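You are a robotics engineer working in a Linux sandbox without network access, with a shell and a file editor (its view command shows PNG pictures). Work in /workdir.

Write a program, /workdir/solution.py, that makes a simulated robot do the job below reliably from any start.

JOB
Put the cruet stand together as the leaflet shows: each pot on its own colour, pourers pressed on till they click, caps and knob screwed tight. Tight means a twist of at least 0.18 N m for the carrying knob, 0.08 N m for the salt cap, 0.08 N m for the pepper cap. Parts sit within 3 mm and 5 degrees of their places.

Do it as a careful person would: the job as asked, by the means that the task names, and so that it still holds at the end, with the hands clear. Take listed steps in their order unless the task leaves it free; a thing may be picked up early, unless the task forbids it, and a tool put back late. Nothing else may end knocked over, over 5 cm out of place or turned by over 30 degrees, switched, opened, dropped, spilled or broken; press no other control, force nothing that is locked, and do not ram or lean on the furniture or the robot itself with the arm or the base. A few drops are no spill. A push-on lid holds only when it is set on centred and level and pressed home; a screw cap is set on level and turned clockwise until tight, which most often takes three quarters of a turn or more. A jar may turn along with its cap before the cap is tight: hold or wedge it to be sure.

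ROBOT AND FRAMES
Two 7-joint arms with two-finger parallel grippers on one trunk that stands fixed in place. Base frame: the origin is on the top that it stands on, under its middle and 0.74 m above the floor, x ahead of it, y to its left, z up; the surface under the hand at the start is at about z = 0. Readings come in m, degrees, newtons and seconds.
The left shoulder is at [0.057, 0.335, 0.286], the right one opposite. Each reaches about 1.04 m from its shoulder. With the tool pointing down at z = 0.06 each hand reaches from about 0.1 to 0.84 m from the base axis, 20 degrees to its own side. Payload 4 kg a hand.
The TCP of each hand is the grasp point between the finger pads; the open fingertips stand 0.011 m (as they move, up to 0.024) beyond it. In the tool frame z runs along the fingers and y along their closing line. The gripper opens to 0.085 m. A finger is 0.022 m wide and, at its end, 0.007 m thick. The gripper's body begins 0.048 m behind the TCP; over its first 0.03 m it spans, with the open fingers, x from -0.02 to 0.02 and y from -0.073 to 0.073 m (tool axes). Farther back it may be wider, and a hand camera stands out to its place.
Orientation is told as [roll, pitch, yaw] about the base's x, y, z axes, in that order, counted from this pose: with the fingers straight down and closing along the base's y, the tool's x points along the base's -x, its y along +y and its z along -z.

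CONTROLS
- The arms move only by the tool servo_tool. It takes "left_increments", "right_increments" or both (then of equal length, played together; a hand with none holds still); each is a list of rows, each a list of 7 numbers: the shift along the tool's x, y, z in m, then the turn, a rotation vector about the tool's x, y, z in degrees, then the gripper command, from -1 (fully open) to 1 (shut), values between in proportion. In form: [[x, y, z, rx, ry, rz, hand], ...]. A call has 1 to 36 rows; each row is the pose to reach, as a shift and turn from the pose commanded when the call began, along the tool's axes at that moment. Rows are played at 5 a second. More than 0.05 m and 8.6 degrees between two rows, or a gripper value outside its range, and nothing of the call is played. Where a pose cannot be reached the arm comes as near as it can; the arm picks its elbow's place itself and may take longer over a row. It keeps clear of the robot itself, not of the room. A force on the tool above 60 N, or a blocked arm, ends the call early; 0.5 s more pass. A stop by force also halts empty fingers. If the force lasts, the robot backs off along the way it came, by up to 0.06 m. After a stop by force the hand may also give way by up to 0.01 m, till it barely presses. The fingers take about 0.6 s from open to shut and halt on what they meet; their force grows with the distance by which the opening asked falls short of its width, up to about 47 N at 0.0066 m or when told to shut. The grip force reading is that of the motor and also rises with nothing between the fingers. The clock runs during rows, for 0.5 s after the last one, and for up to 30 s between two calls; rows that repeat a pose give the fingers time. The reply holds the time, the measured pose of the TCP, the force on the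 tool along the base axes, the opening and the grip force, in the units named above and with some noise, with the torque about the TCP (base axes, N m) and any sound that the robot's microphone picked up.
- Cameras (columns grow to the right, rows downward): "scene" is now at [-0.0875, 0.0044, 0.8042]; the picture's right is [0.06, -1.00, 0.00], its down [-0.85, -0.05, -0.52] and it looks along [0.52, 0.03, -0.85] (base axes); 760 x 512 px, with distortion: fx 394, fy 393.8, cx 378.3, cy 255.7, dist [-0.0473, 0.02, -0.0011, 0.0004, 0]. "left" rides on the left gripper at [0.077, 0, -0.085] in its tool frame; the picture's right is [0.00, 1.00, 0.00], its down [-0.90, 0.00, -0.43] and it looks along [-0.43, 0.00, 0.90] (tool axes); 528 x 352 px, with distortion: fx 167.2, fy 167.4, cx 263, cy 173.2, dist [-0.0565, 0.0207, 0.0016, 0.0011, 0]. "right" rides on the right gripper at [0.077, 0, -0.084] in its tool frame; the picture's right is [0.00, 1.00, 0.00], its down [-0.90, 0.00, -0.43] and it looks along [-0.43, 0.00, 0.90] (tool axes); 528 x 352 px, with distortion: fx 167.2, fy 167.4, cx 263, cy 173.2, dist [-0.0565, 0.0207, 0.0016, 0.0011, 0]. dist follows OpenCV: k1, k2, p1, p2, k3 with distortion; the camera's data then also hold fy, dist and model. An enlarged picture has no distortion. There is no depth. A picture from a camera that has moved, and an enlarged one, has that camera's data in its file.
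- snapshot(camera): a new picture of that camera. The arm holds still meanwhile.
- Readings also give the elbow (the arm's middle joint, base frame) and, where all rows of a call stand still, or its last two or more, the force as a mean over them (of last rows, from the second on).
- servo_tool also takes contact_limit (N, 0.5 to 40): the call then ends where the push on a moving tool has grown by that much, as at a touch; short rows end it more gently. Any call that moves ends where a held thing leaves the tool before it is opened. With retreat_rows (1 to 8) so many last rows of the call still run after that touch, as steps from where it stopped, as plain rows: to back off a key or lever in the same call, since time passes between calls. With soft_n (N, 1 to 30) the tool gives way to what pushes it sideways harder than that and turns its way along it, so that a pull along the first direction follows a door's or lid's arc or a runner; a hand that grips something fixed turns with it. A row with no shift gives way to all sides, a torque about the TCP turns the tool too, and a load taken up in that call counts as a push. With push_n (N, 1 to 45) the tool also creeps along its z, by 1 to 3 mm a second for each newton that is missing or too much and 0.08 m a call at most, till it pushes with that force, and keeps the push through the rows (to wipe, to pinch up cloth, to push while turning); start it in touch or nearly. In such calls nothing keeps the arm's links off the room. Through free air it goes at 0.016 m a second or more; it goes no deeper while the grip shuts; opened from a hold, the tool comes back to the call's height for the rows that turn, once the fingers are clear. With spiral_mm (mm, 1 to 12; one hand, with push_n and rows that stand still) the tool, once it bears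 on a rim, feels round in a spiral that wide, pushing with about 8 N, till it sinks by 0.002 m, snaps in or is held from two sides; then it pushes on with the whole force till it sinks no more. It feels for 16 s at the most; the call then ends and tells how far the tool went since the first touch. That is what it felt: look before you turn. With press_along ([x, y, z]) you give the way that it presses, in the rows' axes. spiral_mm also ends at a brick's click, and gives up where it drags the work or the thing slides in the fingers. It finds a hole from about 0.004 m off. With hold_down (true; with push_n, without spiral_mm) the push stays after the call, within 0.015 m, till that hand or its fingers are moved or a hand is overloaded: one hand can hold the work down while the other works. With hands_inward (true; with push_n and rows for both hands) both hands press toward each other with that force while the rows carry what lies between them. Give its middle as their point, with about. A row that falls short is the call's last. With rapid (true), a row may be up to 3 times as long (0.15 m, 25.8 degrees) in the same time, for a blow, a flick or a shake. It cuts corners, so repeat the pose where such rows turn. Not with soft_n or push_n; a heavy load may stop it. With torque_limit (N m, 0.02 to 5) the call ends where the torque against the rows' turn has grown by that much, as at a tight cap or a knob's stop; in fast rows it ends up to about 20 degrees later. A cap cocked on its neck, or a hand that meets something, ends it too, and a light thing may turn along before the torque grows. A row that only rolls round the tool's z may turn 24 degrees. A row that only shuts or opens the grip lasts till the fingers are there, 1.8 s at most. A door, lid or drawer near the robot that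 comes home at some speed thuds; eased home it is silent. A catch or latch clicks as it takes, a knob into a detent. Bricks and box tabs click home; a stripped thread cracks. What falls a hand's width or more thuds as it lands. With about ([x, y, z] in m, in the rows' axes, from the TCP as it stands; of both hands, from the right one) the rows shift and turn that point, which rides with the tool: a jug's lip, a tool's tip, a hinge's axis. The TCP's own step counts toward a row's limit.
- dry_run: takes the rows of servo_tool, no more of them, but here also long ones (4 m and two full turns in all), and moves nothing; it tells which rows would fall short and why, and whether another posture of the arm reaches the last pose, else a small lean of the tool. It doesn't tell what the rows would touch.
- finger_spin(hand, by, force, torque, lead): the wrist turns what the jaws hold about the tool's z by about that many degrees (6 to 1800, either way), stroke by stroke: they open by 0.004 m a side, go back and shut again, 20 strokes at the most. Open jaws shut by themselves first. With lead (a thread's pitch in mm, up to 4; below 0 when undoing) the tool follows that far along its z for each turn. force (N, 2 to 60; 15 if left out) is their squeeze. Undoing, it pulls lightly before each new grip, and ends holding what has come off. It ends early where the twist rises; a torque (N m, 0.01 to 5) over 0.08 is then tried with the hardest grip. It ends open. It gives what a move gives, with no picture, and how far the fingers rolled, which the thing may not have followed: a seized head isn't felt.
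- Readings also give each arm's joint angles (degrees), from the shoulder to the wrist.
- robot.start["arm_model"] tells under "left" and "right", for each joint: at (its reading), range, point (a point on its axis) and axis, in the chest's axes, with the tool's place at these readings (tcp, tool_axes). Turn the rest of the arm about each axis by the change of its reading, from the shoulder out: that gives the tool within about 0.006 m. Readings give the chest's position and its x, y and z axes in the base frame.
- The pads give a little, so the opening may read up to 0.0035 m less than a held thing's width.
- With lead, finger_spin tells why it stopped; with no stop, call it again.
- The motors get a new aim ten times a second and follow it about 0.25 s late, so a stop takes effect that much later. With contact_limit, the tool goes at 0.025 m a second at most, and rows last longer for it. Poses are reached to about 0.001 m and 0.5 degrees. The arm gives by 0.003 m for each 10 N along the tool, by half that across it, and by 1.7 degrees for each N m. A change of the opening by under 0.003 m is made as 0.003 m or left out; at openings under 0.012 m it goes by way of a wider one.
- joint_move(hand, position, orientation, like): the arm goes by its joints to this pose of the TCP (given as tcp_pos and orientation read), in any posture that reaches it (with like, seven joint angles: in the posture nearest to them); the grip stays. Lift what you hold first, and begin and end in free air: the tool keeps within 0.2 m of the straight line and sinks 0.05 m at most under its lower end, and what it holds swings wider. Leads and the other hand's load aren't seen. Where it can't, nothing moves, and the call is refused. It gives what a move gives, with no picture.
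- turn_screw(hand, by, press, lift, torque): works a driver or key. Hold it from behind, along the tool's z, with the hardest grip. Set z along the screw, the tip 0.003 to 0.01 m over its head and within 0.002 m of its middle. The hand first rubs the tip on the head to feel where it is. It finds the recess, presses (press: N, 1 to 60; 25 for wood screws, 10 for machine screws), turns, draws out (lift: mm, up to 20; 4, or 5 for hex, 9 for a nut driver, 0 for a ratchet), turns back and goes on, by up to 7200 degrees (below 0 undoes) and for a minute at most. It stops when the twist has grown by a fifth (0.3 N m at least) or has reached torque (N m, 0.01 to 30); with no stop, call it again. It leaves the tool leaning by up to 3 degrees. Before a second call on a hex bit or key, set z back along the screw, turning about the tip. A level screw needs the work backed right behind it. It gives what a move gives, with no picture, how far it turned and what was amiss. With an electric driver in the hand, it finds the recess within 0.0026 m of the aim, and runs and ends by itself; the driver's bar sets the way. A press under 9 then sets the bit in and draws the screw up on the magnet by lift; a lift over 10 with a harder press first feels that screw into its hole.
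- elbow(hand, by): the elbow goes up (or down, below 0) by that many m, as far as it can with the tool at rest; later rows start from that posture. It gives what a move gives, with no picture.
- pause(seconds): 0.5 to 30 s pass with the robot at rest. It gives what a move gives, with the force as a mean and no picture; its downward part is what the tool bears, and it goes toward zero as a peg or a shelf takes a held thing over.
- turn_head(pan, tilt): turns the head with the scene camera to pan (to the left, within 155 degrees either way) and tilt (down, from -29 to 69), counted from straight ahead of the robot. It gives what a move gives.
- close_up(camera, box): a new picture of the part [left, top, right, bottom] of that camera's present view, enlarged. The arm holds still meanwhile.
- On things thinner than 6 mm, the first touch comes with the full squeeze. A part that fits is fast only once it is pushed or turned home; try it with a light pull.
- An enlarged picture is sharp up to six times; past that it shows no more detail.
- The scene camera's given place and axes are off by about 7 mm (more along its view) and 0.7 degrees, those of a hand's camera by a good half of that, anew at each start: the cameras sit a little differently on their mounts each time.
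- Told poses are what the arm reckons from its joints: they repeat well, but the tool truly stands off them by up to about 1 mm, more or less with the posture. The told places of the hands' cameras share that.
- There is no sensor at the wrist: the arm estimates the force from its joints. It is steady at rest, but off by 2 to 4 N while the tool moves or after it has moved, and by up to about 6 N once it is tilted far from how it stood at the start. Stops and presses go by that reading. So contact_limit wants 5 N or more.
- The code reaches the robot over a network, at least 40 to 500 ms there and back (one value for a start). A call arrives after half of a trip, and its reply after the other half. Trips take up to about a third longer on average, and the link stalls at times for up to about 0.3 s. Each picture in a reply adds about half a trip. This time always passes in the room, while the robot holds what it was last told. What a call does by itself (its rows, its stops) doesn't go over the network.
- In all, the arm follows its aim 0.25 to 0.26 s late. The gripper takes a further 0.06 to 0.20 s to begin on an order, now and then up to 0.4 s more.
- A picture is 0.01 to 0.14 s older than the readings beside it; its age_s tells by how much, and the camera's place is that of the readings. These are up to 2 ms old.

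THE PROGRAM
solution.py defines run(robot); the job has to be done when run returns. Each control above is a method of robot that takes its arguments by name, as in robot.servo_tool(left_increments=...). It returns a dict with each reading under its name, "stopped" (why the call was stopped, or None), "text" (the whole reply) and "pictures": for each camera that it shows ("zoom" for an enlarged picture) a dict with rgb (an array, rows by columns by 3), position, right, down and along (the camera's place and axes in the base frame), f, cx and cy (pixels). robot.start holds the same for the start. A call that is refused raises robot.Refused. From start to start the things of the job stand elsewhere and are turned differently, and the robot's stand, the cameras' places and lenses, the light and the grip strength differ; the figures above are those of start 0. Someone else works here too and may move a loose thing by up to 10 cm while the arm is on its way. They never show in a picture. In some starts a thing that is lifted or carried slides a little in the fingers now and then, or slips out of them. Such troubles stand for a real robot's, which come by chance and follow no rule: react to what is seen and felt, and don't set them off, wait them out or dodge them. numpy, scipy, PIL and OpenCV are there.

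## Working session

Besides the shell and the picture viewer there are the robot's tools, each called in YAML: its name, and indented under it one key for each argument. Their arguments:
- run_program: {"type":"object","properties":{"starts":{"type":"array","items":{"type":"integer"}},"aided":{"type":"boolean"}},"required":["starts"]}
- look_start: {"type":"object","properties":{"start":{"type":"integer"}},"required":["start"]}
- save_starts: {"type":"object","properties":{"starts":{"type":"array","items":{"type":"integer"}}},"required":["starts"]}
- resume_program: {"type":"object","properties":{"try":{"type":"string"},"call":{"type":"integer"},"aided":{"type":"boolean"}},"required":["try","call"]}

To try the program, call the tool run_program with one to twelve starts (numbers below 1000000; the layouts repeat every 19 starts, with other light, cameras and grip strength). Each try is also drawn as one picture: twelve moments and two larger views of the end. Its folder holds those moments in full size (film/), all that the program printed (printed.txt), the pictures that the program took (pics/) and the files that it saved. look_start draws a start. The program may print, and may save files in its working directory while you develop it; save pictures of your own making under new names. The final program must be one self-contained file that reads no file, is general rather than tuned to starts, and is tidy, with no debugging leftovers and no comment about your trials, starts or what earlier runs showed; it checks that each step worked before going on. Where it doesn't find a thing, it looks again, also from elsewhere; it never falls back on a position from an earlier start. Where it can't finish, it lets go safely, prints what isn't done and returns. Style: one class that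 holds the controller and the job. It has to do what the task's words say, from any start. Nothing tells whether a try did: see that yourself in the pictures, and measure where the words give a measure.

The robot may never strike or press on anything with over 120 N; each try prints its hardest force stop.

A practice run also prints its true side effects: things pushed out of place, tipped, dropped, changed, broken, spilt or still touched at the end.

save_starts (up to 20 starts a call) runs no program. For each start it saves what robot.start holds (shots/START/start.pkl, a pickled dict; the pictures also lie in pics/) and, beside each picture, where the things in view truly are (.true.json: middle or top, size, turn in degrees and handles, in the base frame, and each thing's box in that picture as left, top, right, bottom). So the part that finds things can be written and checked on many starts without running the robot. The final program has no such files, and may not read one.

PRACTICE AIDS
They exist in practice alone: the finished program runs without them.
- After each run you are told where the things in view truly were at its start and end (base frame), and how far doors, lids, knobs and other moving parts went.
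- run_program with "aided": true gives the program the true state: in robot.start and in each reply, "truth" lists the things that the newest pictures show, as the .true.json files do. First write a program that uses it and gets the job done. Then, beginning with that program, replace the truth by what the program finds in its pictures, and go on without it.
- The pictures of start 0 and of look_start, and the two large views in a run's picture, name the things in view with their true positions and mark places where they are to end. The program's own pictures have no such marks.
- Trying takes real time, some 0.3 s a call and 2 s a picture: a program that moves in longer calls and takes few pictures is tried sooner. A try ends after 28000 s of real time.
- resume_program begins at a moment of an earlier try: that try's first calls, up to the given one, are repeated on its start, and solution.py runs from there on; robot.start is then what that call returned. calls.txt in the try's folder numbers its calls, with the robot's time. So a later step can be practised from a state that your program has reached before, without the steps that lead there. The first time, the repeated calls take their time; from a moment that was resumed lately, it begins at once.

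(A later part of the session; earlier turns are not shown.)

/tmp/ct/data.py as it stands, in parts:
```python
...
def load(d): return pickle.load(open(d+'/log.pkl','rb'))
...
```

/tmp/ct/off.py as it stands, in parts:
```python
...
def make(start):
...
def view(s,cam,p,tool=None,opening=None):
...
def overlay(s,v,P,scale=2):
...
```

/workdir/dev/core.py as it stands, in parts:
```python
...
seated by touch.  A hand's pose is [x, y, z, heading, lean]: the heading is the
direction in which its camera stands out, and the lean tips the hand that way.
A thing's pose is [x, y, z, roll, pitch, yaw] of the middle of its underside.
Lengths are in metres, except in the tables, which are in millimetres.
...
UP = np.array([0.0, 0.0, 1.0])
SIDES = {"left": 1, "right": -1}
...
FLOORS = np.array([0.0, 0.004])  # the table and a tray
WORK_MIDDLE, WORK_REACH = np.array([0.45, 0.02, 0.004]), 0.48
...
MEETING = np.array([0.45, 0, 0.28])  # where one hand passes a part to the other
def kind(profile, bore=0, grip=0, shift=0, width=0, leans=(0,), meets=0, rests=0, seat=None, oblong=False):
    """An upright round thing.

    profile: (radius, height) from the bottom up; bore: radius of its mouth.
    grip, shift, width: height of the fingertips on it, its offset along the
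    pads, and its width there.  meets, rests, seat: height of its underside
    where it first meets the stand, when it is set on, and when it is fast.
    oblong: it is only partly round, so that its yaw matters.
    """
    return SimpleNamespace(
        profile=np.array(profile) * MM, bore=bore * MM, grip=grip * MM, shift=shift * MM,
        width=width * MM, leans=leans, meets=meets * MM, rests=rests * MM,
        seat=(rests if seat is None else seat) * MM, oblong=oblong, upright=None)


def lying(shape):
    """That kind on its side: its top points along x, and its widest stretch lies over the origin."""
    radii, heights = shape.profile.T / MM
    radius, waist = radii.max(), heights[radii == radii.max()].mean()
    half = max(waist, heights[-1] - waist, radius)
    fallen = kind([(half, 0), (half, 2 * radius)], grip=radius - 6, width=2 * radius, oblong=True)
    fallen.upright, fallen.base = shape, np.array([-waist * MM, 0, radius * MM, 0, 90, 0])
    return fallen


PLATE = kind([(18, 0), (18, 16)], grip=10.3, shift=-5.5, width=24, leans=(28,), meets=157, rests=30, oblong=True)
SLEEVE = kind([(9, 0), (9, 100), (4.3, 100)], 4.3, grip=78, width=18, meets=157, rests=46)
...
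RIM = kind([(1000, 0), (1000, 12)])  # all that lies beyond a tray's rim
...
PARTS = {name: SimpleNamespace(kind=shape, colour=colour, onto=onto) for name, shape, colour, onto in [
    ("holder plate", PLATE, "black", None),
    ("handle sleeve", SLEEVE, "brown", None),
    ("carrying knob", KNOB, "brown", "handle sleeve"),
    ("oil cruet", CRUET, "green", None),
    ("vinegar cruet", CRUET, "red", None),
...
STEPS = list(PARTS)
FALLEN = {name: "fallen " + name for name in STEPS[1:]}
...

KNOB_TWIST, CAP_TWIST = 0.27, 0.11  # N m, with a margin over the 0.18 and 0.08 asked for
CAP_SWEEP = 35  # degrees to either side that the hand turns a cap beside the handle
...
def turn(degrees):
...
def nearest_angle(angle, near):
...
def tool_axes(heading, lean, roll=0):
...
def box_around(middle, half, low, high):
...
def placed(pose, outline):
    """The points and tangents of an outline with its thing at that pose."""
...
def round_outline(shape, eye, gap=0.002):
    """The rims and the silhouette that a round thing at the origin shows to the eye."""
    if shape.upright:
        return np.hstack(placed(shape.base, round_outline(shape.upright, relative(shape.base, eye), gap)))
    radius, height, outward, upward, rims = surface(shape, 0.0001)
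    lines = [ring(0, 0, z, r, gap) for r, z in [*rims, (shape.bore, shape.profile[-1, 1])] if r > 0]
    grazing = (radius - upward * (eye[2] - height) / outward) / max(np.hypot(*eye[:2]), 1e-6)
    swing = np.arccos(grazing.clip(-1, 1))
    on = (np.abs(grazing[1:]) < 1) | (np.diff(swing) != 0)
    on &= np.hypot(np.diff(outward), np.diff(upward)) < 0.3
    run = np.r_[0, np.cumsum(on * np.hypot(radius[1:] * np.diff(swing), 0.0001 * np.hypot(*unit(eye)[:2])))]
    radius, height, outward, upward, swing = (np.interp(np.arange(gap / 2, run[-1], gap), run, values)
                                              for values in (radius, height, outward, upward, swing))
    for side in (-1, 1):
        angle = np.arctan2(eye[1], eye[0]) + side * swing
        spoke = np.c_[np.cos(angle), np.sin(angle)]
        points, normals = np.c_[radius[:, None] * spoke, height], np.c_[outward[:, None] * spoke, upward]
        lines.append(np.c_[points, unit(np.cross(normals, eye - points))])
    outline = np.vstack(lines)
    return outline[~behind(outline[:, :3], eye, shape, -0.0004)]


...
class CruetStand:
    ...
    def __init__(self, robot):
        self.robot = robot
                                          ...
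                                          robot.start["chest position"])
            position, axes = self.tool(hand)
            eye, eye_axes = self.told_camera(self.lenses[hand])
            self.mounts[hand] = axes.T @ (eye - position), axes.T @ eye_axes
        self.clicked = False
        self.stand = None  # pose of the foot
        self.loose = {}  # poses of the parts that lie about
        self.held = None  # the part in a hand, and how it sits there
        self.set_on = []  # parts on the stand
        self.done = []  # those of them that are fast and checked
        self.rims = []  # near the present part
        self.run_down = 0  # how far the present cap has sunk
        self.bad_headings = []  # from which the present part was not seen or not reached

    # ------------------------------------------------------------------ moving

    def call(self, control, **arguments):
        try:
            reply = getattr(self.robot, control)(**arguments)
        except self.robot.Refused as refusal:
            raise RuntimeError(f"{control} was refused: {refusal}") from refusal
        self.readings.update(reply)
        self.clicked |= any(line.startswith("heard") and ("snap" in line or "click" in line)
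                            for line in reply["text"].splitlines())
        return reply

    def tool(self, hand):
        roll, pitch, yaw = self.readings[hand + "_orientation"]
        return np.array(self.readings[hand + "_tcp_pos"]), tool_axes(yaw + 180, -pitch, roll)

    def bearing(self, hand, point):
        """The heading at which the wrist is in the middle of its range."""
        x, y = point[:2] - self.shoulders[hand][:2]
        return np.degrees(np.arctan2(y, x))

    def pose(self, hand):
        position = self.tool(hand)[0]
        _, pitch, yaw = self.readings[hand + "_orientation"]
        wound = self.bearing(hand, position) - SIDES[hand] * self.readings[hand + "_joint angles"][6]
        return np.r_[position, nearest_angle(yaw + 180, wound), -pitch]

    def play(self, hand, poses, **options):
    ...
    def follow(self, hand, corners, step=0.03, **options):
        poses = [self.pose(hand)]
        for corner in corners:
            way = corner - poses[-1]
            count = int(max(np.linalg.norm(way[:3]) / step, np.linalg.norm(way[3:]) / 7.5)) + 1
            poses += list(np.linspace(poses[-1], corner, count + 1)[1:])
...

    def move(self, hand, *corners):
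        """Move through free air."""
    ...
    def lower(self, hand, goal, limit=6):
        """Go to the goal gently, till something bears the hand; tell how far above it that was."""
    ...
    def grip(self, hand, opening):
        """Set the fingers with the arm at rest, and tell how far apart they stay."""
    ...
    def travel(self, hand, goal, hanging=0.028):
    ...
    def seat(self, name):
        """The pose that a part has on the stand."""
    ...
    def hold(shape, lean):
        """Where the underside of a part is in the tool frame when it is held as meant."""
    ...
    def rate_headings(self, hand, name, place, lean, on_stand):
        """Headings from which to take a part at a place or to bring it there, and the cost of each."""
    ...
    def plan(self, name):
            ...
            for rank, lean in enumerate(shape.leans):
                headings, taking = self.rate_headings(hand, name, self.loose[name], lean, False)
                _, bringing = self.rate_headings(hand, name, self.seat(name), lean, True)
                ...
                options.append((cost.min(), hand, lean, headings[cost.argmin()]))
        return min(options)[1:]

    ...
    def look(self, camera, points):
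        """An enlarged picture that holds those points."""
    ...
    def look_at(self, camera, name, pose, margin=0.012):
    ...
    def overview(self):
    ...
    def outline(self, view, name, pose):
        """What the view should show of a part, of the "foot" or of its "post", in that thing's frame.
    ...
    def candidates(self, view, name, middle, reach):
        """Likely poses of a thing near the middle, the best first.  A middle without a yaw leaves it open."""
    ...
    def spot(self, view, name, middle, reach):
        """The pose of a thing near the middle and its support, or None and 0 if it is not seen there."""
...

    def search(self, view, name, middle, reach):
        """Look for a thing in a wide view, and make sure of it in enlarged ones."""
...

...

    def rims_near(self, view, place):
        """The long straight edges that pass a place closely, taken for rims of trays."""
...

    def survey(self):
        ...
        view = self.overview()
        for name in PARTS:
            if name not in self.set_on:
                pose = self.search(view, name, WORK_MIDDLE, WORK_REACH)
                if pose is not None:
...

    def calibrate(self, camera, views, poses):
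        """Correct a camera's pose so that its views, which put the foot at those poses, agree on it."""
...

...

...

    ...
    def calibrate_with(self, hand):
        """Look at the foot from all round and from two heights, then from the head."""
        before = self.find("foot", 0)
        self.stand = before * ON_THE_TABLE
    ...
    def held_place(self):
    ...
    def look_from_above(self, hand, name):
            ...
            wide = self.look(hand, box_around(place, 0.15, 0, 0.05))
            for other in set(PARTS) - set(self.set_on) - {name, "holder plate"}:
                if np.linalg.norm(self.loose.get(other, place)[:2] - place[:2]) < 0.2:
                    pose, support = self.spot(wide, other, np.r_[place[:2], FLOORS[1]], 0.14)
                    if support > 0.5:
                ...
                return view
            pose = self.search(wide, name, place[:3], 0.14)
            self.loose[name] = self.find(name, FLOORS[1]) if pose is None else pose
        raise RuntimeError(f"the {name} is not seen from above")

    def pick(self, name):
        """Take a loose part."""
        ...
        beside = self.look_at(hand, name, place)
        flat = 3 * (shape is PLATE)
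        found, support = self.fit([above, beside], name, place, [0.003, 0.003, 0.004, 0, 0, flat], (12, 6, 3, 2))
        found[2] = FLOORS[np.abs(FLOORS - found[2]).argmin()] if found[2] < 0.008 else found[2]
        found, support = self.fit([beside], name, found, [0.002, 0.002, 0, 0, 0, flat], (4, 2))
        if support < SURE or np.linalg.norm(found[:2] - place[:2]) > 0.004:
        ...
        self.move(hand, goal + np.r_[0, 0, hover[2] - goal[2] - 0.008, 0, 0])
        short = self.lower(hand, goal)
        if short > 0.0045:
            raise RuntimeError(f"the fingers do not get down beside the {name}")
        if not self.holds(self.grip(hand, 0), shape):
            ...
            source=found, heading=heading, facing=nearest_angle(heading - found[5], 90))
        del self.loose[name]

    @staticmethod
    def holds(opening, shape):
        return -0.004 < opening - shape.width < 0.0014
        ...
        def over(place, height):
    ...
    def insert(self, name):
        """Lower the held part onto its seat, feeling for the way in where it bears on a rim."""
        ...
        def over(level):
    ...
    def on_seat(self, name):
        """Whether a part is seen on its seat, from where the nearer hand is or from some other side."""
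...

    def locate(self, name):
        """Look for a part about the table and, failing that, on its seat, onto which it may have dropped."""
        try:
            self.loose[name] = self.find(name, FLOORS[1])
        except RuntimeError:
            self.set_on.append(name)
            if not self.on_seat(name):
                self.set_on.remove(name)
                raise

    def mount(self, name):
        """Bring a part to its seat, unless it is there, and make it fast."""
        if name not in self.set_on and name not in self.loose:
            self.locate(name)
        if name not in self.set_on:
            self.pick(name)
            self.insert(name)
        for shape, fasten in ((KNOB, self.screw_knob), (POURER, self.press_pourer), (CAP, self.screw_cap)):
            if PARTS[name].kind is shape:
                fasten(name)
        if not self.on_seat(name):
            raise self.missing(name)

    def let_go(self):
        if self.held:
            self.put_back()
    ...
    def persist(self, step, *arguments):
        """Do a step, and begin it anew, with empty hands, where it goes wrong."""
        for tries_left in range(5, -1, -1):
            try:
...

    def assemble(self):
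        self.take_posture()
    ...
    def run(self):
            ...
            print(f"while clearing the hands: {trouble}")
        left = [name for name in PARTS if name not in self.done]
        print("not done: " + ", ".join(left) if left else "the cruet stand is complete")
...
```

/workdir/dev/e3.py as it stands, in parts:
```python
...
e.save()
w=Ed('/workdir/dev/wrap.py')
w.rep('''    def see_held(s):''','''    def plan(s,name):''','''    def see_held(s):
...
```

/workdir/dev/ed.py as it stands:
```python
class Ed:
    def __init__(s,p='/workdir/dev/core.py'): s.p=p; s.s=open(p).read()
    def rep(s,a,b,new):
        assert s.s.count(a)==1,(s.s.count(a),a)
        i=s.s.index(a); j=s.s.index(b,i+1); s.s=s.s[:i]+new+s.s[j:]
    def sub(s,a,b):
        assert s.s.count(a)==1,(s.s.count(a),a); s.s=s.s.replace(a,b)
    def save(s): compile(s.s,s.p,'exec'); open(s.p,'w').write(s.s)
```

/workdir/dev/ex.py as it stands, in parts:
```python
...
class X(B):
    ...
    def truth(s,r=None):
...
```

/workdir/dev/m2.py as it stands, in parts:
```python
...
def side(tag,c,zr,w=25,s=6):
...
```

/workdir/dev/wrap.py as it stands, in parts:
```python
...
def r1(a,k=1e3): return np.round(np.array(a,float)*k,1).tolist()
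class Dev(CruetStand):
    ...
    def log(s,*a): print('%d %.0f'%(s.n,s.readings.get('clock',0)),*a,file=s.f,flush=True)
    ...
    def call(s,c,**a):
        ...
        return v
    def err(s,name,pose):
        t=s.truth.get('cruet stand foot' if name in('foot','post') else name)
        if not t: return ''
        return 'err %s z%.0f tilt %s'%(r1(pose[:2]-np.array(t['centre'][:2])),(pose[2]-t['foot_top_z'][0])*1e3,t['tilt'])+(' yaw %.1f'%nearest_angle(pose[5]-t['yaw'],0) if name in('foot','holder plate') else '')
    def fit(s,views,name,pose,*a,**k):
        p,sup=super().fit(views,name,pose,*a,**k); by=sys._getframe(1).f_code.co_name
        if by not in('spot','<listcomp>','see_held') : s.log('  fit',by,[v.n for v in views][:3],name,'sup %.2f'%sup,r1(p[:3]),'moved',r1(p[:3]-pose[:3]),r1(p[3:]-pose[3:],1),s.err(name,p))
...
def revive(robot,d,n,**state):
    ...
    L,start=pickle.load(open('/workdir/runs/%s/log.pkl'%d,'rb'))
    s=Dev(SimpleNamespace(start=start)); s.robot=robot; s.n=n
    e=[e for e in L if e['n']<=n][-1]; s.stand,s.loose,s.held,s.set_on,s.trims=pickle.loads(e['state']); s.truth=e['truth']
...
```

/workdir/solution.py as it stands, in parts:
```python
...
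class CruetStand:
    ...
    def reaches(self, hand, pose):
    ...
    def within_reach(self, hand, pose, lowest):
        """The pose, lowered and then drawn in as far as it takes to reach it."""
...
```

```bash
cd /workdir/dev; python - <<'EOF'
from ed import Ed
e=Ed()
e.s=e.s.replace("shape.upright","shape.fallen_from").replace("upright=None","fallen_from=None").replace("fallen.upright, fallen.base","fallen.fallen_from, fallen.base")
e.sub('''        self.rims = []  # near the present part
''','''        self.clearings = []  # level places from which parts have been taken
        self.setbacks = 0  # how often the present step has gone wrong
        self.rims = []  # near the present part
''')
e.sub('''        poses = [self.pose(hand)]
        for corner in corners:
            way = corner - poses[-1]
''','''        poses = [np.r_[self.pose(hand), self.readings[hand + "_orientation"][0]]]
        for corner in corners:
            corner = np.pad(corner, (0, 6 - len(corner)))
            way = corner - poses[-1]
''')
e.sub('''direction in which its camera stands out, and the lean tips the hand that way.
''','''direction in which its camera stands out, and the lean tips the hand that way;
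a sixth number, where there is one, rolls it to the side.
''')
e.sub("bearing) if shape is PLATE \\","bearing) if shape.oblong \\")
e.rep('''                headings, taking = self.rate''','''        return min(options)[1:]''','''                headings, cost = self.rate_headings(hand, name, self.loose[name], lean, False)
                if not shape.fallen_from:
                    _, bringing = self.rate_headings(hand, name, self.seat(name), lean, True)
                    cost += (bringing if shape is PLATE else bringing.min()) + 0.1 * rank
                options.append((cost.min(), hand, lean, headings[cost.argmin()]))
''')
e.rep('''    def search(self''','''    def rims_near(''','''    def search(self, view, names, middle, reach):
        """Look for the best fitting of those things in a wide view, and make sure of it in enlarged ones.

        Returns its pose under its name, or nothing.
        """
        found, best = {}, 0
        for name in names:
            for pose in self.candidates(view, name, middle, reach):
                close = self.look_at(view.camera, "holder plate" if name == "foot" else name, pose, 0.02)
                pose, support = self.spot(close, name, pose, 0.012)
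                if support > best:
                    found, best = {name: pose}, support
                if support > 0.55:
                    break
        return found

    def find(self, names, height):
        """Search from the head and, failing that, from the hands over the table."""
        found = self.search(self.overview(), names, np.r_[WORK_MIDDLE[:2], height], WORK_REACH)
        for x, y in [(0.5, 0), (0.5, -0.25), (0.6, -0.2), (0.3, 0.1), (0.5, 0.25), (0.45, 0.4)]:
            if not found:
                hand, middle = "left" if y > 0.15 else "right", np.array([x, y, height])
                self.travel(hand, np.r_[x, y, 0.32, self.bearing(hand, middle), 0])
                found = self.search(self.look(hand, box_around(middle, 0.22, 0, 0.1)), names, middle, 0.2)
        if not found:
            raise RuntimeError(f"the {names[0]} is not to be seen")
        return found

''')
e.rep('''        for name in PARTS:
            if name not in self.set_on:
                pose = self.search''','''    def calibrate(''','''        for name in STEPS:
            self.loose |= self.search(view, [name], WORK_MIDDLE, WORK_REACH)

''')
e.sub('''before = self.find("foot", 0)''','''before = self.find(["foot"], 0)["foot"]''')
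e.sub('''            for other in set(PARTS) - set(self.set_on) - {name, "holder plate"}:
                if np.linalg.norm(self.loose.get(other, place)[:2] - place[:2]) < 0.2:
''','''            for other in STEPS[len(self.done) + 1:]:
                if np.linalg.norm(self.loose.get(other, place)[:2] - place[:2]) < 0.2:
''')
e.sub('''            pose = self.search(wide, name, place[:3], 0.14)
            self.loose[name] = self.find(name, FLOORS[1]) if pose is None else pose
        raise''','''            del self.loose[name]
            self.loose |= self.search(wide, [name], place[:3], 0.14) or self.find([name], FLOORS[1])
        del self.loose[name]
        raise''')
e.sub("flat = 3 * (shape is PLATE)","turning = 3 * shape.oblong")
e.sub("0, 0, flat], (12, 6, 3, 2))","0, 0, turning], (12, 6, 3, 2))")
e.sub("0, 0, flat], (4, 2))","0, 0, turning], (4, 2))")
e.sub('''        short = self.lower(hand, goal)
        if short > 0.0045:
''','''        if shape.fallen_from:
            goal = self.roll_clear(hand, name, goal)
        if self.lower(hand, goal) > 0.0045:
''')
e.sub('''        position, axes = self.tool(hand)
        self.held = SimpleNamespace(
            name=name, hand=hand, hold=axes.T @ (found[:3] - position) * [1, 0, 1], lean=self.pose(hand)[4],
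            source=found, heading=heading, facing=nearest_angle(heading - found[5], 90))
        del self.loose[name]
''','''        position, axes = self.tool(hand)
        found = self.loose.pop(name)
        self.held = SimpleNamespace(
            name=name, hand=hand, hold=axes.T @ (found[:3] - position) * [1, 0, 1], lean=self.pose(hand)[4],
            source=found, heading=heading, facing=nearest_angle(heading - found[5], 90))
        if shape is not SLEEVE:  # it leaves a peg behind
            self.clearings.append(found)

    def roll_clear(self, hand, name, goal):
        """Roll a fallen part, between the open fingers, away from a rim that they would land on.

        Returns the hand's goal, shifted with the part.
        """
        place, across = self.loose[name], turn(goal[3])[:, 1]
        away = sum(across @ (place[:3] - rim) for _, rim in self.rims)
        lift = np.r_[0, 0, RIM.profile[-1, 1] + 0.0015 - place[2] - PARTS[name].kind.grip, 0, 0]
        if lift[2] < 0 or abs(away) < 0.3:
            return goal
        shift = 0.018 * np.sign(away) * across
        self.lower(hand, goal + lift)
        self.lower(hand, goal + lift + np.r_[shift, 0, 0])
        self.loose[name] = place + np.r_[shift, 0, 0, 0]
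        return goal + np.r_[shift, 0, 0]

    def hand_over(self, name):
        """Tip a fallen part's top toward the other hand, which takes it from there as if it stood upright."""
        held, shape = self.held, PARTS[name].kind
        giver, (taker,) = held.hand, set(SIDES) - {held.hand}
        forward = 1 if held.facing < 90 else -1
        self.travel(giver, np.r_[MEETING, -90 * SIDES[giver] * forward, -45 * forward], 0.08)
        underside = self.held_place() + self.tool(giver)[1] @ (PARTS[held.name].kind.base[:3] * [forward, 0, -1])
        lean = min(shape.leans, key=lambda lean: self.rate_headings(taker, name, self.seat(name), lean, True)[1].min())
        tipped = Rotation.from_euler("x", 45 * SIDES[giver], degrees=True).as_matrix()
        axes = tipped @ tool_axes(0, lean)
        roll, pitch, yaw = Rotation.from_matrix(axes * [-1, 1, -1]).as_euler("xyz", degrees=True)
        goal = np.r_[underside - axes @ self.hold(shape, lean), nearest_angle(yaw + 180, 0), -pitch, roll]
        clear = goal + np.r_[tipped @ UP * (shape.profile[-1, 1] - shape.grip + 0.02), 0, 0, 0]
        self.openings[taker] = shape.width + 0.02
        self.move(taker, clear + np.r_[tipped @ UP * 0.04, 0, 0, 0], clear)
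        if self.lower(taker, goal, 8) > 0.003 or not self.holds(self.grip(taker, 0), shape):
            self.grip(taker, shape.width + 0.02)
            self.move(taker, clear)
            raise RuntimeError(f"the {taker} hand does not get hold of the {name}")
        source = min(self.clearings, key=lambda place: np.linalg.norm(place[:3] - self.shoulders[taker]))
        self.held = SimpleNamespace(name=name, hand=taker, hold=self.hold(shape, lean), lean=lean,
                                    source=source * [1, 1, 1, 0, 0, 0], heading=self.bearing(taker, source))
        self.grip(giver, PARTS[held.name].kind.width + 0.012)
        self.move(giver, self.pose(giver) - np.r_[0.07 * self.tool(giver)[1][:, 2], 0, 0])
''')
e.rep('''    def locate(self''','''        for shape, fasten in''','''    def locate(self, name):
        """Look for a part about the table and, failing that, on its seat, onto which it may have dropped.

        After a setback it may also have fallen over.
        """
        try:
            self.loose |= self.find([name, FALLEN[name]] if self.setbacks and name in FALLEN else [name], FLOORS[1])
        except RuntimeError:
            self.set_on.append(name)
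            if not self.on_seat(name):
                self.set_on.remove(name)
                raise

    def mount(self, name):
        """Bring a part to its seat, unless it is there, and make it fast."""
        if not {name, FALLEN.get(name)} & {*self.set_on, *self.loose}:
            self.locate(name)
        if name in self.loose:
            self.pick(name)
        elif name not in self.set_on:
            self.pick(FALLEN[name])
            self.hand_over(name)
        if self.held:
            self.insert(name)
''')
e.rep('''        for tries_left in range(5''','''    def assemble(''','''        for self.setbacks in range(TRIES):
            try:
                self.let_go()
                return step(*arguments)
            except RuntimeError as trouble:
                if self.setbacks == TRIES - 1:
                    raise
                print(f"{trouble}: trying again")

''')
e.sub('''        for name in PARTS:
            self.bad_headings''','''        for name in STEPS:
            self.bad_headings''')
e.sub("left = [name for name in PARTS if","left = [name for name in STEPS if")
e.sub('''KNOB_TWIST, CAP_TWIST = 0.27''','''TRIES = 7  # for each step
KNOB_TWIST, CAP_TWIST = 0.27''')
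e.save()
EOF
python - <<'EOF'
import sys; sys.path.insert(0,'/workdir/dev')
from off import *
import json,glob,time
def pic(d,n):
    f=glob.glob(f'/workdir/runs/{d}/pics/{n:03d}_*.png')[0]; j=json.load(open(f[:-4]+'.json')); j['rgb']=cv2.imread(f)[...,::-1].copy(); return j
L,start=load('/workdir/runs/027_start5'); s=make(start); s.stand=np.array([.477,.027,0,0,0,96.]); s.set_on=STEPS[:11]
name='fallen piri-piri bottle'
v=view(s,'scene',pic('029_start101',798)); t=time.time(); c=s.candidates(v,name,WORK_MIDDLE,WORK_REACH); print(time.time()-t,np.round(c,3))
v=view(s,'scene',pic('029_start101',800)); p,sup=s.spot(v,name,c[0],.012); print(p,sup, s.spot(v,'piri-piri bottle',c[0],.04))
save('/tmp/a.png',[overlay(s,v,placed(p,s.outline(v,name,p)[0])[0],1)],1)
EOF
```

```text
87.87177968025208 [[4.33e-01 1.91e-01 4.00e-03 0.00e+00 0.00e+00 6.00e+00]
 [4.57e-01 1.89e-01 4.00e-03 0.00e+00 0.00e+00 1.74e+02]]
[4.35732176e-01 1.90059747e-01 4.00000000e-03 0.00000000e+00
 0.00000000e+00 6.50132817e+00] 0.5288389204971112 (None, 0)
```

View /tmp/a.png

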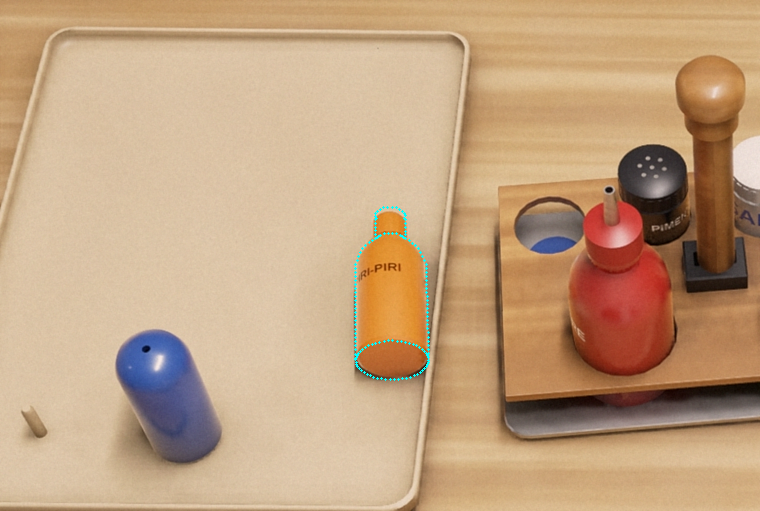

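```bash
cd /workdir/dev; python - <<'EOF'
from ed import Ed
e=Ed('/workdir/dev/wrap.py')
e.sub('''    def err(s,name,pose):
''','''    def err(s,name,pose):
        if name.startswith('fallen'):
            t=s.truth.get(name[7:]); k=PARTS[name].kind
            c=pose[:3]+turn(pose[5])@(k.base[:3]+[k.fallen_from.profile[-1,1]/2,0,0])
            return 'err %s z%.0f tilt %s yaw %.0f'%(r1(c[:2]-t['centre'][:2]),(c[2]-t['centre'][2])*1e3,t['tilt'],pose[5]) if t else ''
''')
e.sub("s.n=n\n    e=[e","s.n=n\n    e=[e")
e.sub("s=Dev(SimpleNamespace(start=start))","s=state.pop('cls',Dev)(SimpleNamespace(start=start))")
e.save()
EOF
cat > drop.py <<'EOF'
"""development harness: lets go of each part once, to exercise the recovery"""
from wrap import *
class Drop(Dev):
    which=STEPS[1:]
    def __init__(s,robot):
        super().__init__(robot); s.dropped=set(); c=robot.start['left_tcp_pos']; s.rng=np.random.default_rng(int(abs(c[0]*1e4+c[1]*1e5))+len(s.which))
        if abs(s.truth.get('cruet stand foot',{'centre':[0]})['centre'][0]-.48)<.0006 and abs(s.truth['cruet stand foot']['centre'][1]-.03)<.0006: s.which=[]
    def pick(s,name):
        super().pick(name)
        if name in s.which and name not in s.dropped:
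            s.dropped.add(name); h=s.held.hand; p=s.pose(h); up=s.rng.uniform(.05,.10); tip=s.rng.choice([-1,1])*s.rng.uniform(12,25)
            g=s.within_reach(h,p+[0,0,up,0,0],p[2]); s.move(h,g)
            if s.reaches(h,g+[0,0,0,0,tip]) and abs(g[4]+tip)<40: s.move(h,g+[0,0,0,0,tip])
            s.grip(h,s.held and PARTS[name].kind.width+.015); s.move(h,s.within_reach(h,s.pose(h)*[1,1,0,1,0]+[0,0,.24,0,0],.2)); s.grip(h,0); s.call('pause',seconds=2)
            s.call('snapshot',camera=h); t=s.truth[name]; s.log('!! dropped a b',name,'up %.0f tip %.0f ->'%(up*1e3,tip),t['centre'],'tilt',t['tilt'])
            raise RuntimeError('let go')
    def hand_over(s,name):
        super().hand_over(name); s.call('snapshot',camera='scene'); s.log('!! handed a b over',name)
def run(robot):
    out=[]; core.print=lambda *a:out.append(' '.join(map(str,a)))
    Drop(robot).run()
    print([l for l in out if 'in place' not in l and 'let go' not in l])
EOF
echo "import sys; sys.path.insert(0,'/workdir/dev'); from drop import run" > ../solution.py; python -c "import drop"
```

```text
(no output)
```

run_program:
  starts: [101,102,103]
  aided: true

```text
start 101: the program ran to its end; ended at 1660 s after 733 calls; force stops 0; side effects: none; picture: runs/030_start101/film.png
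truly, at the start (base frame, m): cruet stand foot middle [0.48, 0.03, 0.079], turned 98.0 degrees; holder plate middle [0.437, -0.24, 0.012], turned 90.0 degrees; handle sleeve middle [0.4, 0.35, 0.054], turned 90.0 degrees; oil cruet middle [0.553, -0.302, 0.059], turned 90.0 degrees; vinegar cruet middle [0.553, -0.178, 0.059], turned 90.0 degrees; salt shaker middle [0.47, 0.21, 0.034], turned 90.0 degrees; pepper shaker middle [0.46, 0.282, 0.034], turned 144.0 degrees; piri-piri bottle middle [0.4, 0.21, 0.047], turned 90.0 degrees; toothpick pot middle [0.4, 0.28, 0.041], turned 90.0 degrees; carrying knob middle [0.475, 0.361, 0.019], turned 123.0 degrees; oil pourer middle [0.613, -0.268, 0.023], turned 90.0 degrees; vinegar pourer middle [0.613, -0.212, 0.023], turned 90.0 degrees; salt cap middle [0.546, 0.226, 0.011], turned 128.0 degrees; pepper cap middle [0.545, 0.28, 0.011], turned 90.0 degrees; shaker tray middle [0.505, 0.28, 0.013], turned 90.0 degrees; cruet tray middle [0.505, -0.24, 0.006], turned 90.0 degrees
truly, at the end (base frame, m): cruet stand foot middle [0.481, 0.029, 0.079], turned 98.0 degrees; holder plate middle [0.481, 0.03, 0.038], turned 98.0 degrees; handle sleeve middle [0.481, 0.029, 0.096], turned 51.0 degrees; oil cruet middle [0.454, -0.02, 0.061], turned 133.0 degrees; vinegar cruet middle [0.442, 0.07, 0.061], turned -177.0 degrees; salt shaker middle [0.521, 0.007, 0.036], turned 31.0 degrees; pepper shaker middle [0.513, 0.062, 0.036], turned -42.0 degrees; piri-piri bottle middle [0.527, -0.045, 0.049], turned 71.0 degrees; toothpick pot middle [0.505, 0.114, 0.043], turned 168.0 degrees; carrying knob middle [0.481, 0.029, 0.161], turned -21.0 degrees; oil pourer middle [0.454, -0.02, 0.125], turned 107.0 degrees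; vinegar pourer middle [0.442, 0.07, 0.125], turned -173.0 degrees; salt cap middle [0.521, 0.007, 0.065], turned 112.0 degrees; pepper cap middle [0.513, 0.062, 0.065], turned -98.0 degrees; shaker tray middle [0.505, 0.28, 0.013], turned 90.0 degrees; cruet tray middle [0.505, -0.24, 0.006], turned 90.0 degrees
['the cruet stand is complete']

start 102: the program ran to its end; ended at 2485 s after 678 calls; force stops 0; side effects: none; picture: runs/030_start102/film.png
truly, at the start (base frame, m): cruet stand foot middle [0.5, -0.03, 0.079], turned 82.0 degrees; holder plate middle [0.437, -0.29, 0.012], turned 90.0 degrees; handle sleeve middle [0.4, 0.3, 0.054], turned 90.0 degrees; oil cruet middle [0.553, -0.352, 0.059], turned 90.0 degrees; vinegar cruet middle [0.553, -0.228, 0.059], turned 90.0 degrees; salt shaker middle [0.47, 0.16, 0.034], turned 90.0 degrees; pepper shaker middle [0.472, 0.277, 0.034], turned 1.0 degrees; piri-piri bottle middle [0.4, 0.16, 0.047], turned 90.0 degrees; toothpick pot middle [0.4, 0.23, 0.041], turned 90.0 degrees; carrying knob middle [0.528, 0.289, 0.019], turned 47.0 degrees; oil pourer middle [0.613, -0.318, 0.023], turned 90.0 degrees; vinegar pourer middle [0.613, -0.262, 0.023], turned 90.0 degrees; salt cap middle [0.545, 0.16, 0.011], turned 90.0 degrees; pepper cap middle [0.545, 0.23, 0.011], turned 90.0 degrees; shaker tray middle [0.505, 0.23, 0.013], turned 90.0 degrees; cruet tray middle [0.505, -0.29, 0.006], turned 90.0 degrees
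truly, at the end (base frame, m): cruet stand foot middle [0.5, -0.03, 0.079], turned 82.0 degrees; holder plate middle [0.501, -0.029, 0.038], turned 82.0 degrees; handle sleeve middle [0.5, -0.03, 0.096], turned -78.0 degrees; oil cruet middle [0.463, -0.072, 0.061], turned -24.0 degrees; vinegar cruet middle [0.474, 0.02, 0.061], turned -116.0 degrees; salt shaker middle [0.47, 0.16, 0.034], turned 90.0 degrees; pepper shaker middle [0.472, 0.277, 0.034], turned 1.0 degrees; piri-piri bottle middle [0.4, 0.16, 0.047], turned 90.0 degrees; toothpick pot middle [0.4, 0.23, 0.041], turned 90.0 degrees; carrying knob middle [0.5, -0.03, 0.161], turned -77.0 degrees; oil pourer middle [0.463, -0.072, 0.125], turned -86.0 degrees; vinegar pourer middle [0.54, -0.248, 0.014], turned 39.0 degrees; salt cap middle [0.545, 0.16, 0.011], turned 90.0 degrees; pepper cap middle [0.545, 0.23, 0.011], turned 90.0 degrees; cruet tray middle [0.505, -0.29, 0.006], turned 90.0 degrees; shaker tray middle [0.505, 0.23, 0.013], turned 90.0 degrees
['the vinegar pourer is not to be seen: trying again', 'the vinegar pourer is not to be seen: trying again', 'the vinegar pourer is not to be seen: trying again', 'the vinegar pourer is not to be seen: trying again', 'the vinegar pourer is not to be seen: trying again', 'giving up: the vinegar pourer is not to be seen', 'not done: vinegar pourer, salt shaker, pepper shaker, salt cap, pepper cap, piri-piri bottle, toothpick pot']

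start 103: the program ran to its end; ended at 557 s after 235 calls; force stops 0; side effects: none; picture: runs/030_start103/film.png
truly, at the start (base frame, m): cruet stand foot middle [0.429, -0.036, 0.079], turned 128.0 degrees; holder plate middle [0.585, -0.25, 0.012], turned 135.0 degrees; handle sleeve middle [0.141, 0.141, 0.054], turned 135.0 degrees; oil cruet middle [0.711, -0.211, 0.059], turned 135.0 degrees; vinegar cruet middle [0.623, -0.124, 0.059], turned 135.0 degrees; salt shaker middle [0.29, 0.092, 0.034], turned 135.0 degrees; pepper shaker middle [0.24, 0.141, 0.034], turned 135.0 degrees; piri-piri bottle middle [0.24, 0.042, 0.047], turned 135.0 degrees; toothpick pot middle [0.191, 0.092, 0.041], turned 135.0 degrees; carrying knob middle [0.215, 0.242, 0.019], turned 39.0 degrees; oil pourer middle [0.729, -0.145, 0.023], turned 135.0 degrees; vinegar pourer middle [0.689, -0.105, 0.023], turned 135.0 degrees; salt cap middle [0.356, 0.17, 0.011], turned 95.0 degrees; pepper cap middle [0.288, 0.206, 0.011], turned 65.0 degrees; cruet stand leaflet middle [0.252, -0.225, 0.133], turned 130.0 degrees; shaker tray middle [0.265, 0.166, 0.013], turned 135.0 degrees
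truly, at the end (base frame, m): cruet stand foot middle [0.429, -0.036, 0.079], turned 128.0 degrees; holder plate middle [0.429, -0.037, 0.038], turned 128.0 degrees; handle sleeve middle [0.131, 0.157, 0.017], turned 172.0 degrees; oil cruet middle [0.711, -0.211, 0.059], turned 135.0 degrees; vinegar cruet middle [0.623, -0.124, 0.059], turned 135.0 degrees; salt shaker middle [0.29, 0.092, 0.034], turned 135.0 degrees; pepper shaker middle [0.24, 0.141, 0.034], turned 135.0 degrees; piri-piri bottle middle [0.24, 0.042, 0.047], turned 135.0 degrees; toothpick pot middle [0.191, 0.092, 0.041], turned 135.0 degrees; carrying knob middle [0.215, 0.242, 0.019], turned 39.0 degrees; oil pourer middle [0.729, -0.145, 0.023], turned 135.0 degrees; vinegar pourer middle [0.689, -0.105, 0.023], turned 135.0 degrees; salt cap middle [0.356, 0.17, 0.011], turned 95.0 degrees; pepper cap middle [0.288, 0.206, 0.011], turned 65.0 degrees; cruet stand leaflet middle [0.208, -0.272, 0.133], turned 138.0 degrees
['something is in the way over the fallen handle sleeve: trying again', 'something is in the way over the fallen handle sleeve: trying again', 'the fallen handle sleeve is not where it was: trying again', 'the fallen handle sleeve is not where it was: trying again', 'something is in the way over the fallen handle sleeve: trying again', 'giving up: something is in the way over the fallen handle sleeve', 'not done: handle sleeve, carrying knob, oil cruet, vinegar cruet, oil pourer, vinegar pourer, salt shaker, pepper shaker, salt cap, pepper cap, piri-piri bottle, toothpick pot']
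```

```bash
cd /workdir; cat solution.py | head -3; python dev/sum.py 030; grep -n "fallen\|dropped" runs/030_start103/dev.txt | cut -c1-220 | head -50
```

```text
import sys; sys.path.insert(0,'/workdir/dev'); from drop import run
## 030_start101 carr knob@111 43; salt cap@341 |102.9| (3) |101.7| (3) |100.5| (3) |99.3| (1) 10 10 |98.5| 9 9 10 |98.8| 19 14 |98.7|; pepp cap@520 |102.9| (3) |101.6| (3) |100.8| (3) |99.4| (1) 9 7 |99.0| 16 22 |99.0|
## 030_start102 hand slee@86 !!handle sleeve up 61 tip -21 -> [0.36, 0.302, 0.02] tilt 81@106 !!let go@106; hand slee@107 !!over handle sleeve@130 SLID@133[-0,4/0]> T[-0,2/0]; carr knob@146 !!carrying knob up 62 tip -17 -> [0.539, 0.284, 0.019] tilt 0@164 !!let go@164; carr knob@165 35; oil crue@208 THUD@222 !!oil cruet up 95 tip 24 -> [0.437, -0.313, 0.027] tilt 91@226 !!let go@226; oil crue@227 !!over oil cruet@254 c.27(1.7)@274 c.27(1.1)@277 c.26(2.1)@280 c.32(2.2)@284; vine crue@284 !!vinegar cruet up 63 tip 21 -> [0.452, -0.272, 0.027] tilt 91@302 !!let go@302; vine crue@303 !!over vinegar cruet@330 same@338[0,0/0]> T[-0,-0/3] c.26(1.5)@349; oil pour@352 !!oil pourer up 60 tip 21 -> [0.526, -0.325, 0.017] tilt 90@370 !!let go@370; oil pour@371 !!over oil pourer@392 SPIRAL@408; vine pour@424 !!vinegar pourer up 56 tip 22 -> [0.54, -0.248, 0.014] tilt 114@442 !!let go@442; vine pour@443 c.15(274.4)@469 c.17(276.3)@474 c.16(275.6)@477 c.20(275.5)@481 !!the vinegar pourer is not to be seen@481; vine pour@481 c.23(274.3)@508 c.19(276.0)@513 c.13(275.7)@516 c.19(275.3)@520 !!the vinegar pourer is not to be seen@520; vine pour@520 c.23(274.1)@547 c.16(276.5)@552 c.16(275.6)@555 c.20(275.6)@559 !!the vinegar pourer is not to be seen@559; vine pour@559 c.21(274.2)@587 c.16(276.6)@592 c.16(275.5)@595 c.17(275.5)@599 !!the vinegar pourer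 is not to be seen@599; vine pour@599 c.22(274.2)@626 c.17(276.6)@631 c.15(275.4)@634 c.19(275.4)@638 !!the vinegar pourer is not to be seen@638; vine pour@638 c.20(274.3)@664 c.13(276.2)@669 c.15(275.8)@672 c.16(275.2)@676 !!the vinegar pourer is not to be seen@676
## 030_start103 hand slee@81 THUD@112 !!handle sleeve up 89 tip 19 -> [0.131, 0.157, 0.017] tilt 85@116 !!let go@116; hand slee@117 !!something is in the way over the fallen handle sleeve@134; hand slee@136 !!something is in the way over the fallen handle sleeve@154; hand slee@156 p.17(262.7)@178 p.17(262.5)@178 !!the fallen handle sleeve is not where it was@178; hand slee@180 p.18(406.0)@201 p.25(406.1)@201 !!the fallen handle sleeve is not where it was@201; hand slee@203 !!something is in the way over the fallen handle sleeve@223; hand slee@225 !!something is in the way over the fallen handle sleeve@231
134:116 261 !! dropped a b handle sleeve up 89 tip 19 -> [0.131, 0.157, 0.017] tilt 85
140:121 270   spot search 121 fallen handle sleeve sup 0.44 err [95.6, -238.5] z-4 tilt 85 yaw 306
141:122 270   spot search 122 fallen handle sleeve sup 0.00 
142:123 270   spot search 123 fallen handle sleeve sup 0.00 
143:123 270  plan fallen handle sleeve left 0 -54
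151:128 313   spot look_from_above 128 fallen handle sleeve sup 0.46 err [99.5, -254.0] z-4 tilt 85 yaw 309
153:128 313  plan fallen handle sleeve left 0 -51
154:128 313  plan fallen handle sleeve left 0 -51
161:134 329 !! trouble handle sleeve something is in the way over the fallen handle sleeve
165:136 332  plan fallen handle sleeve left 0 -51
171:139 337   spot look_from_above 139 fallen handle sleeve sup 0.50 err [90.9, -257.6] z-4 tilt 85 yaw 310
173:139 337  plan fallen handle sleeve left 0 -50
174:139 337  plan fallen handle sleeve left 0 -50
190:154 363 !! trouble handle sleeve something is in the way over the fallen handle sleeve
194:156 366  plan fallen handle sleeve left 0 -50
199:159 371   spot look_from_above 159 fallen handle sleeve sup 0.00 
200:160 371   spot search 160 fallen handle sleeve sup 0.51 err [47.7, -260.4] z-4 tilt 85 yaw 134
201:161 371   spot search 161 fallen handle sleeve sup 0.42 err [69.0, -251.9] z-4 tilt 85 yaw 134
202:162 371   spot search 162 fallen handle sleeve sup 0.48 err [49.2, -262.0] z-4 tilt 85 yaw 314
207:165 397   spot look_from_above 165 fallen handle sleeve sup 0.46 err [56.8, -258.2] z-4 tilt 85 yaw 134
209:165 397  plan fallen handle sleeve left 0 -46
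210:165 397  plan fallen handle sleeve left 0 -46
223:178 420   fit pick [165, 178] fallen handle sleeve sup 0.17 [186.6, -99.7, -0.2] moved [-1.2, 1.6, -4.2] [0.0, 0.0, -0.0] err [55.6, -256.7] z-8 tilt 85 yaw 134
224:178 420   fit pick [178] fallen handle sleeve sup 0.17 [186.9, -99.5, 0.0] moved [0.2, 0.2, 0.0] [0.0, 0.0, -0.3] err [55.9, -256.5] z-8 tilt 85 yaw 133
225:178 420 !! trouble handle sleeve the fallen handle sleeve is not where it was
229:180 424  plan fallen handle sleeve left 0 -46
234:183 429   spot look_from_above 183 fallen handle sleeve sup 0.00 
235:184 429   spot search 184 fallen handle sleeve sup 0.50 err [26.6, -283.3] z-4 tilt 85 yaw 137
236:185 429   spot search 185 fallen handle sleeve sup 0.49 err [46.7, -299.8] z-4 tilt 85 yaw 317
237:186 429   spot search 186 fallen handle sleeve sup 0.51 err [171.4, -391.7] z-4 tilt 85 yaw 312
240:189 453   spot look_from_above 189 fallen handle sleeve sup 0.43 err [157.1, -375.3] z-4 tilt 85 yaw 312
242:189 453  plan fallen handle sleeve left 0 -48
243:189 453  plan fallen handle sleeve left 0 -48
255:201 475   fit pick [189, 201] fallen handle sleeve sup 0.18 [288.3, -217.3, -2.5] moved [0.2, 0.9, -6.5] [0.0, 0.0, -0.4] err [157.3, -374.3] z-11 tilt 85 yaw 312
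256:201 475   fit pick [201] fallen handle sleeve sup 0.25 [288.7, -217.2, 0.0] moved [0.4, 0.1, 0.0] [0.0, 0.0, -0.8] err [157.7, -374.2] z-8 tilt 85 yaw 311
257:201 475 !! trouble handle sleeve the fallen handle sleeve is not where it was
261:203 478  plan fallen handle sleeve left 0 -48
264:206 482   spot look_from_above 206 fallen handle sleeve sup 0.00 
265:207 482   spot search 207 fallen handle sleeve sup 0.46 err [0.9, -276.3] z-4 tilt 85 yaw 136
266:208 482   spot search 208 fallen handle sleeve sup 0.43 err [42.6, -279.0] z-4 tilt 85 yaw 136
267:209 482   spot search 209 fallen handle sleeve sup 0.00 
271:212 496   spot look_from_above 212 fallen handle sleeve sup 0.00 
272:213 496   spot search 213 fallen handle sleeve sup 0.46 err [37.8, -282.0] z-4 tilt 85 yaw 136
273:214 496   spot search 214 fallen handle sleeve sup 0.49 err [37.2, -281.4] z-4 tilt 85 yaw 136
274:215 496   spot search 215 fallen handle sleeve sup 0.00 
278:218 514   spot look_from_above 218 fallen handle sleeve sup 0.56 err [20.9, -291.0] z-4 tilt 85 yaw 136
280:218 514  plan fallen handle sleeve left 0 -44
281:218 514  plan fallen handle sleeve left 0 -44
287:223 527 !! trouble handle sleeve something is in the way over the fallen handle sleeve
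291:225 529  plan fallen handle sleeve left 0 -44
```

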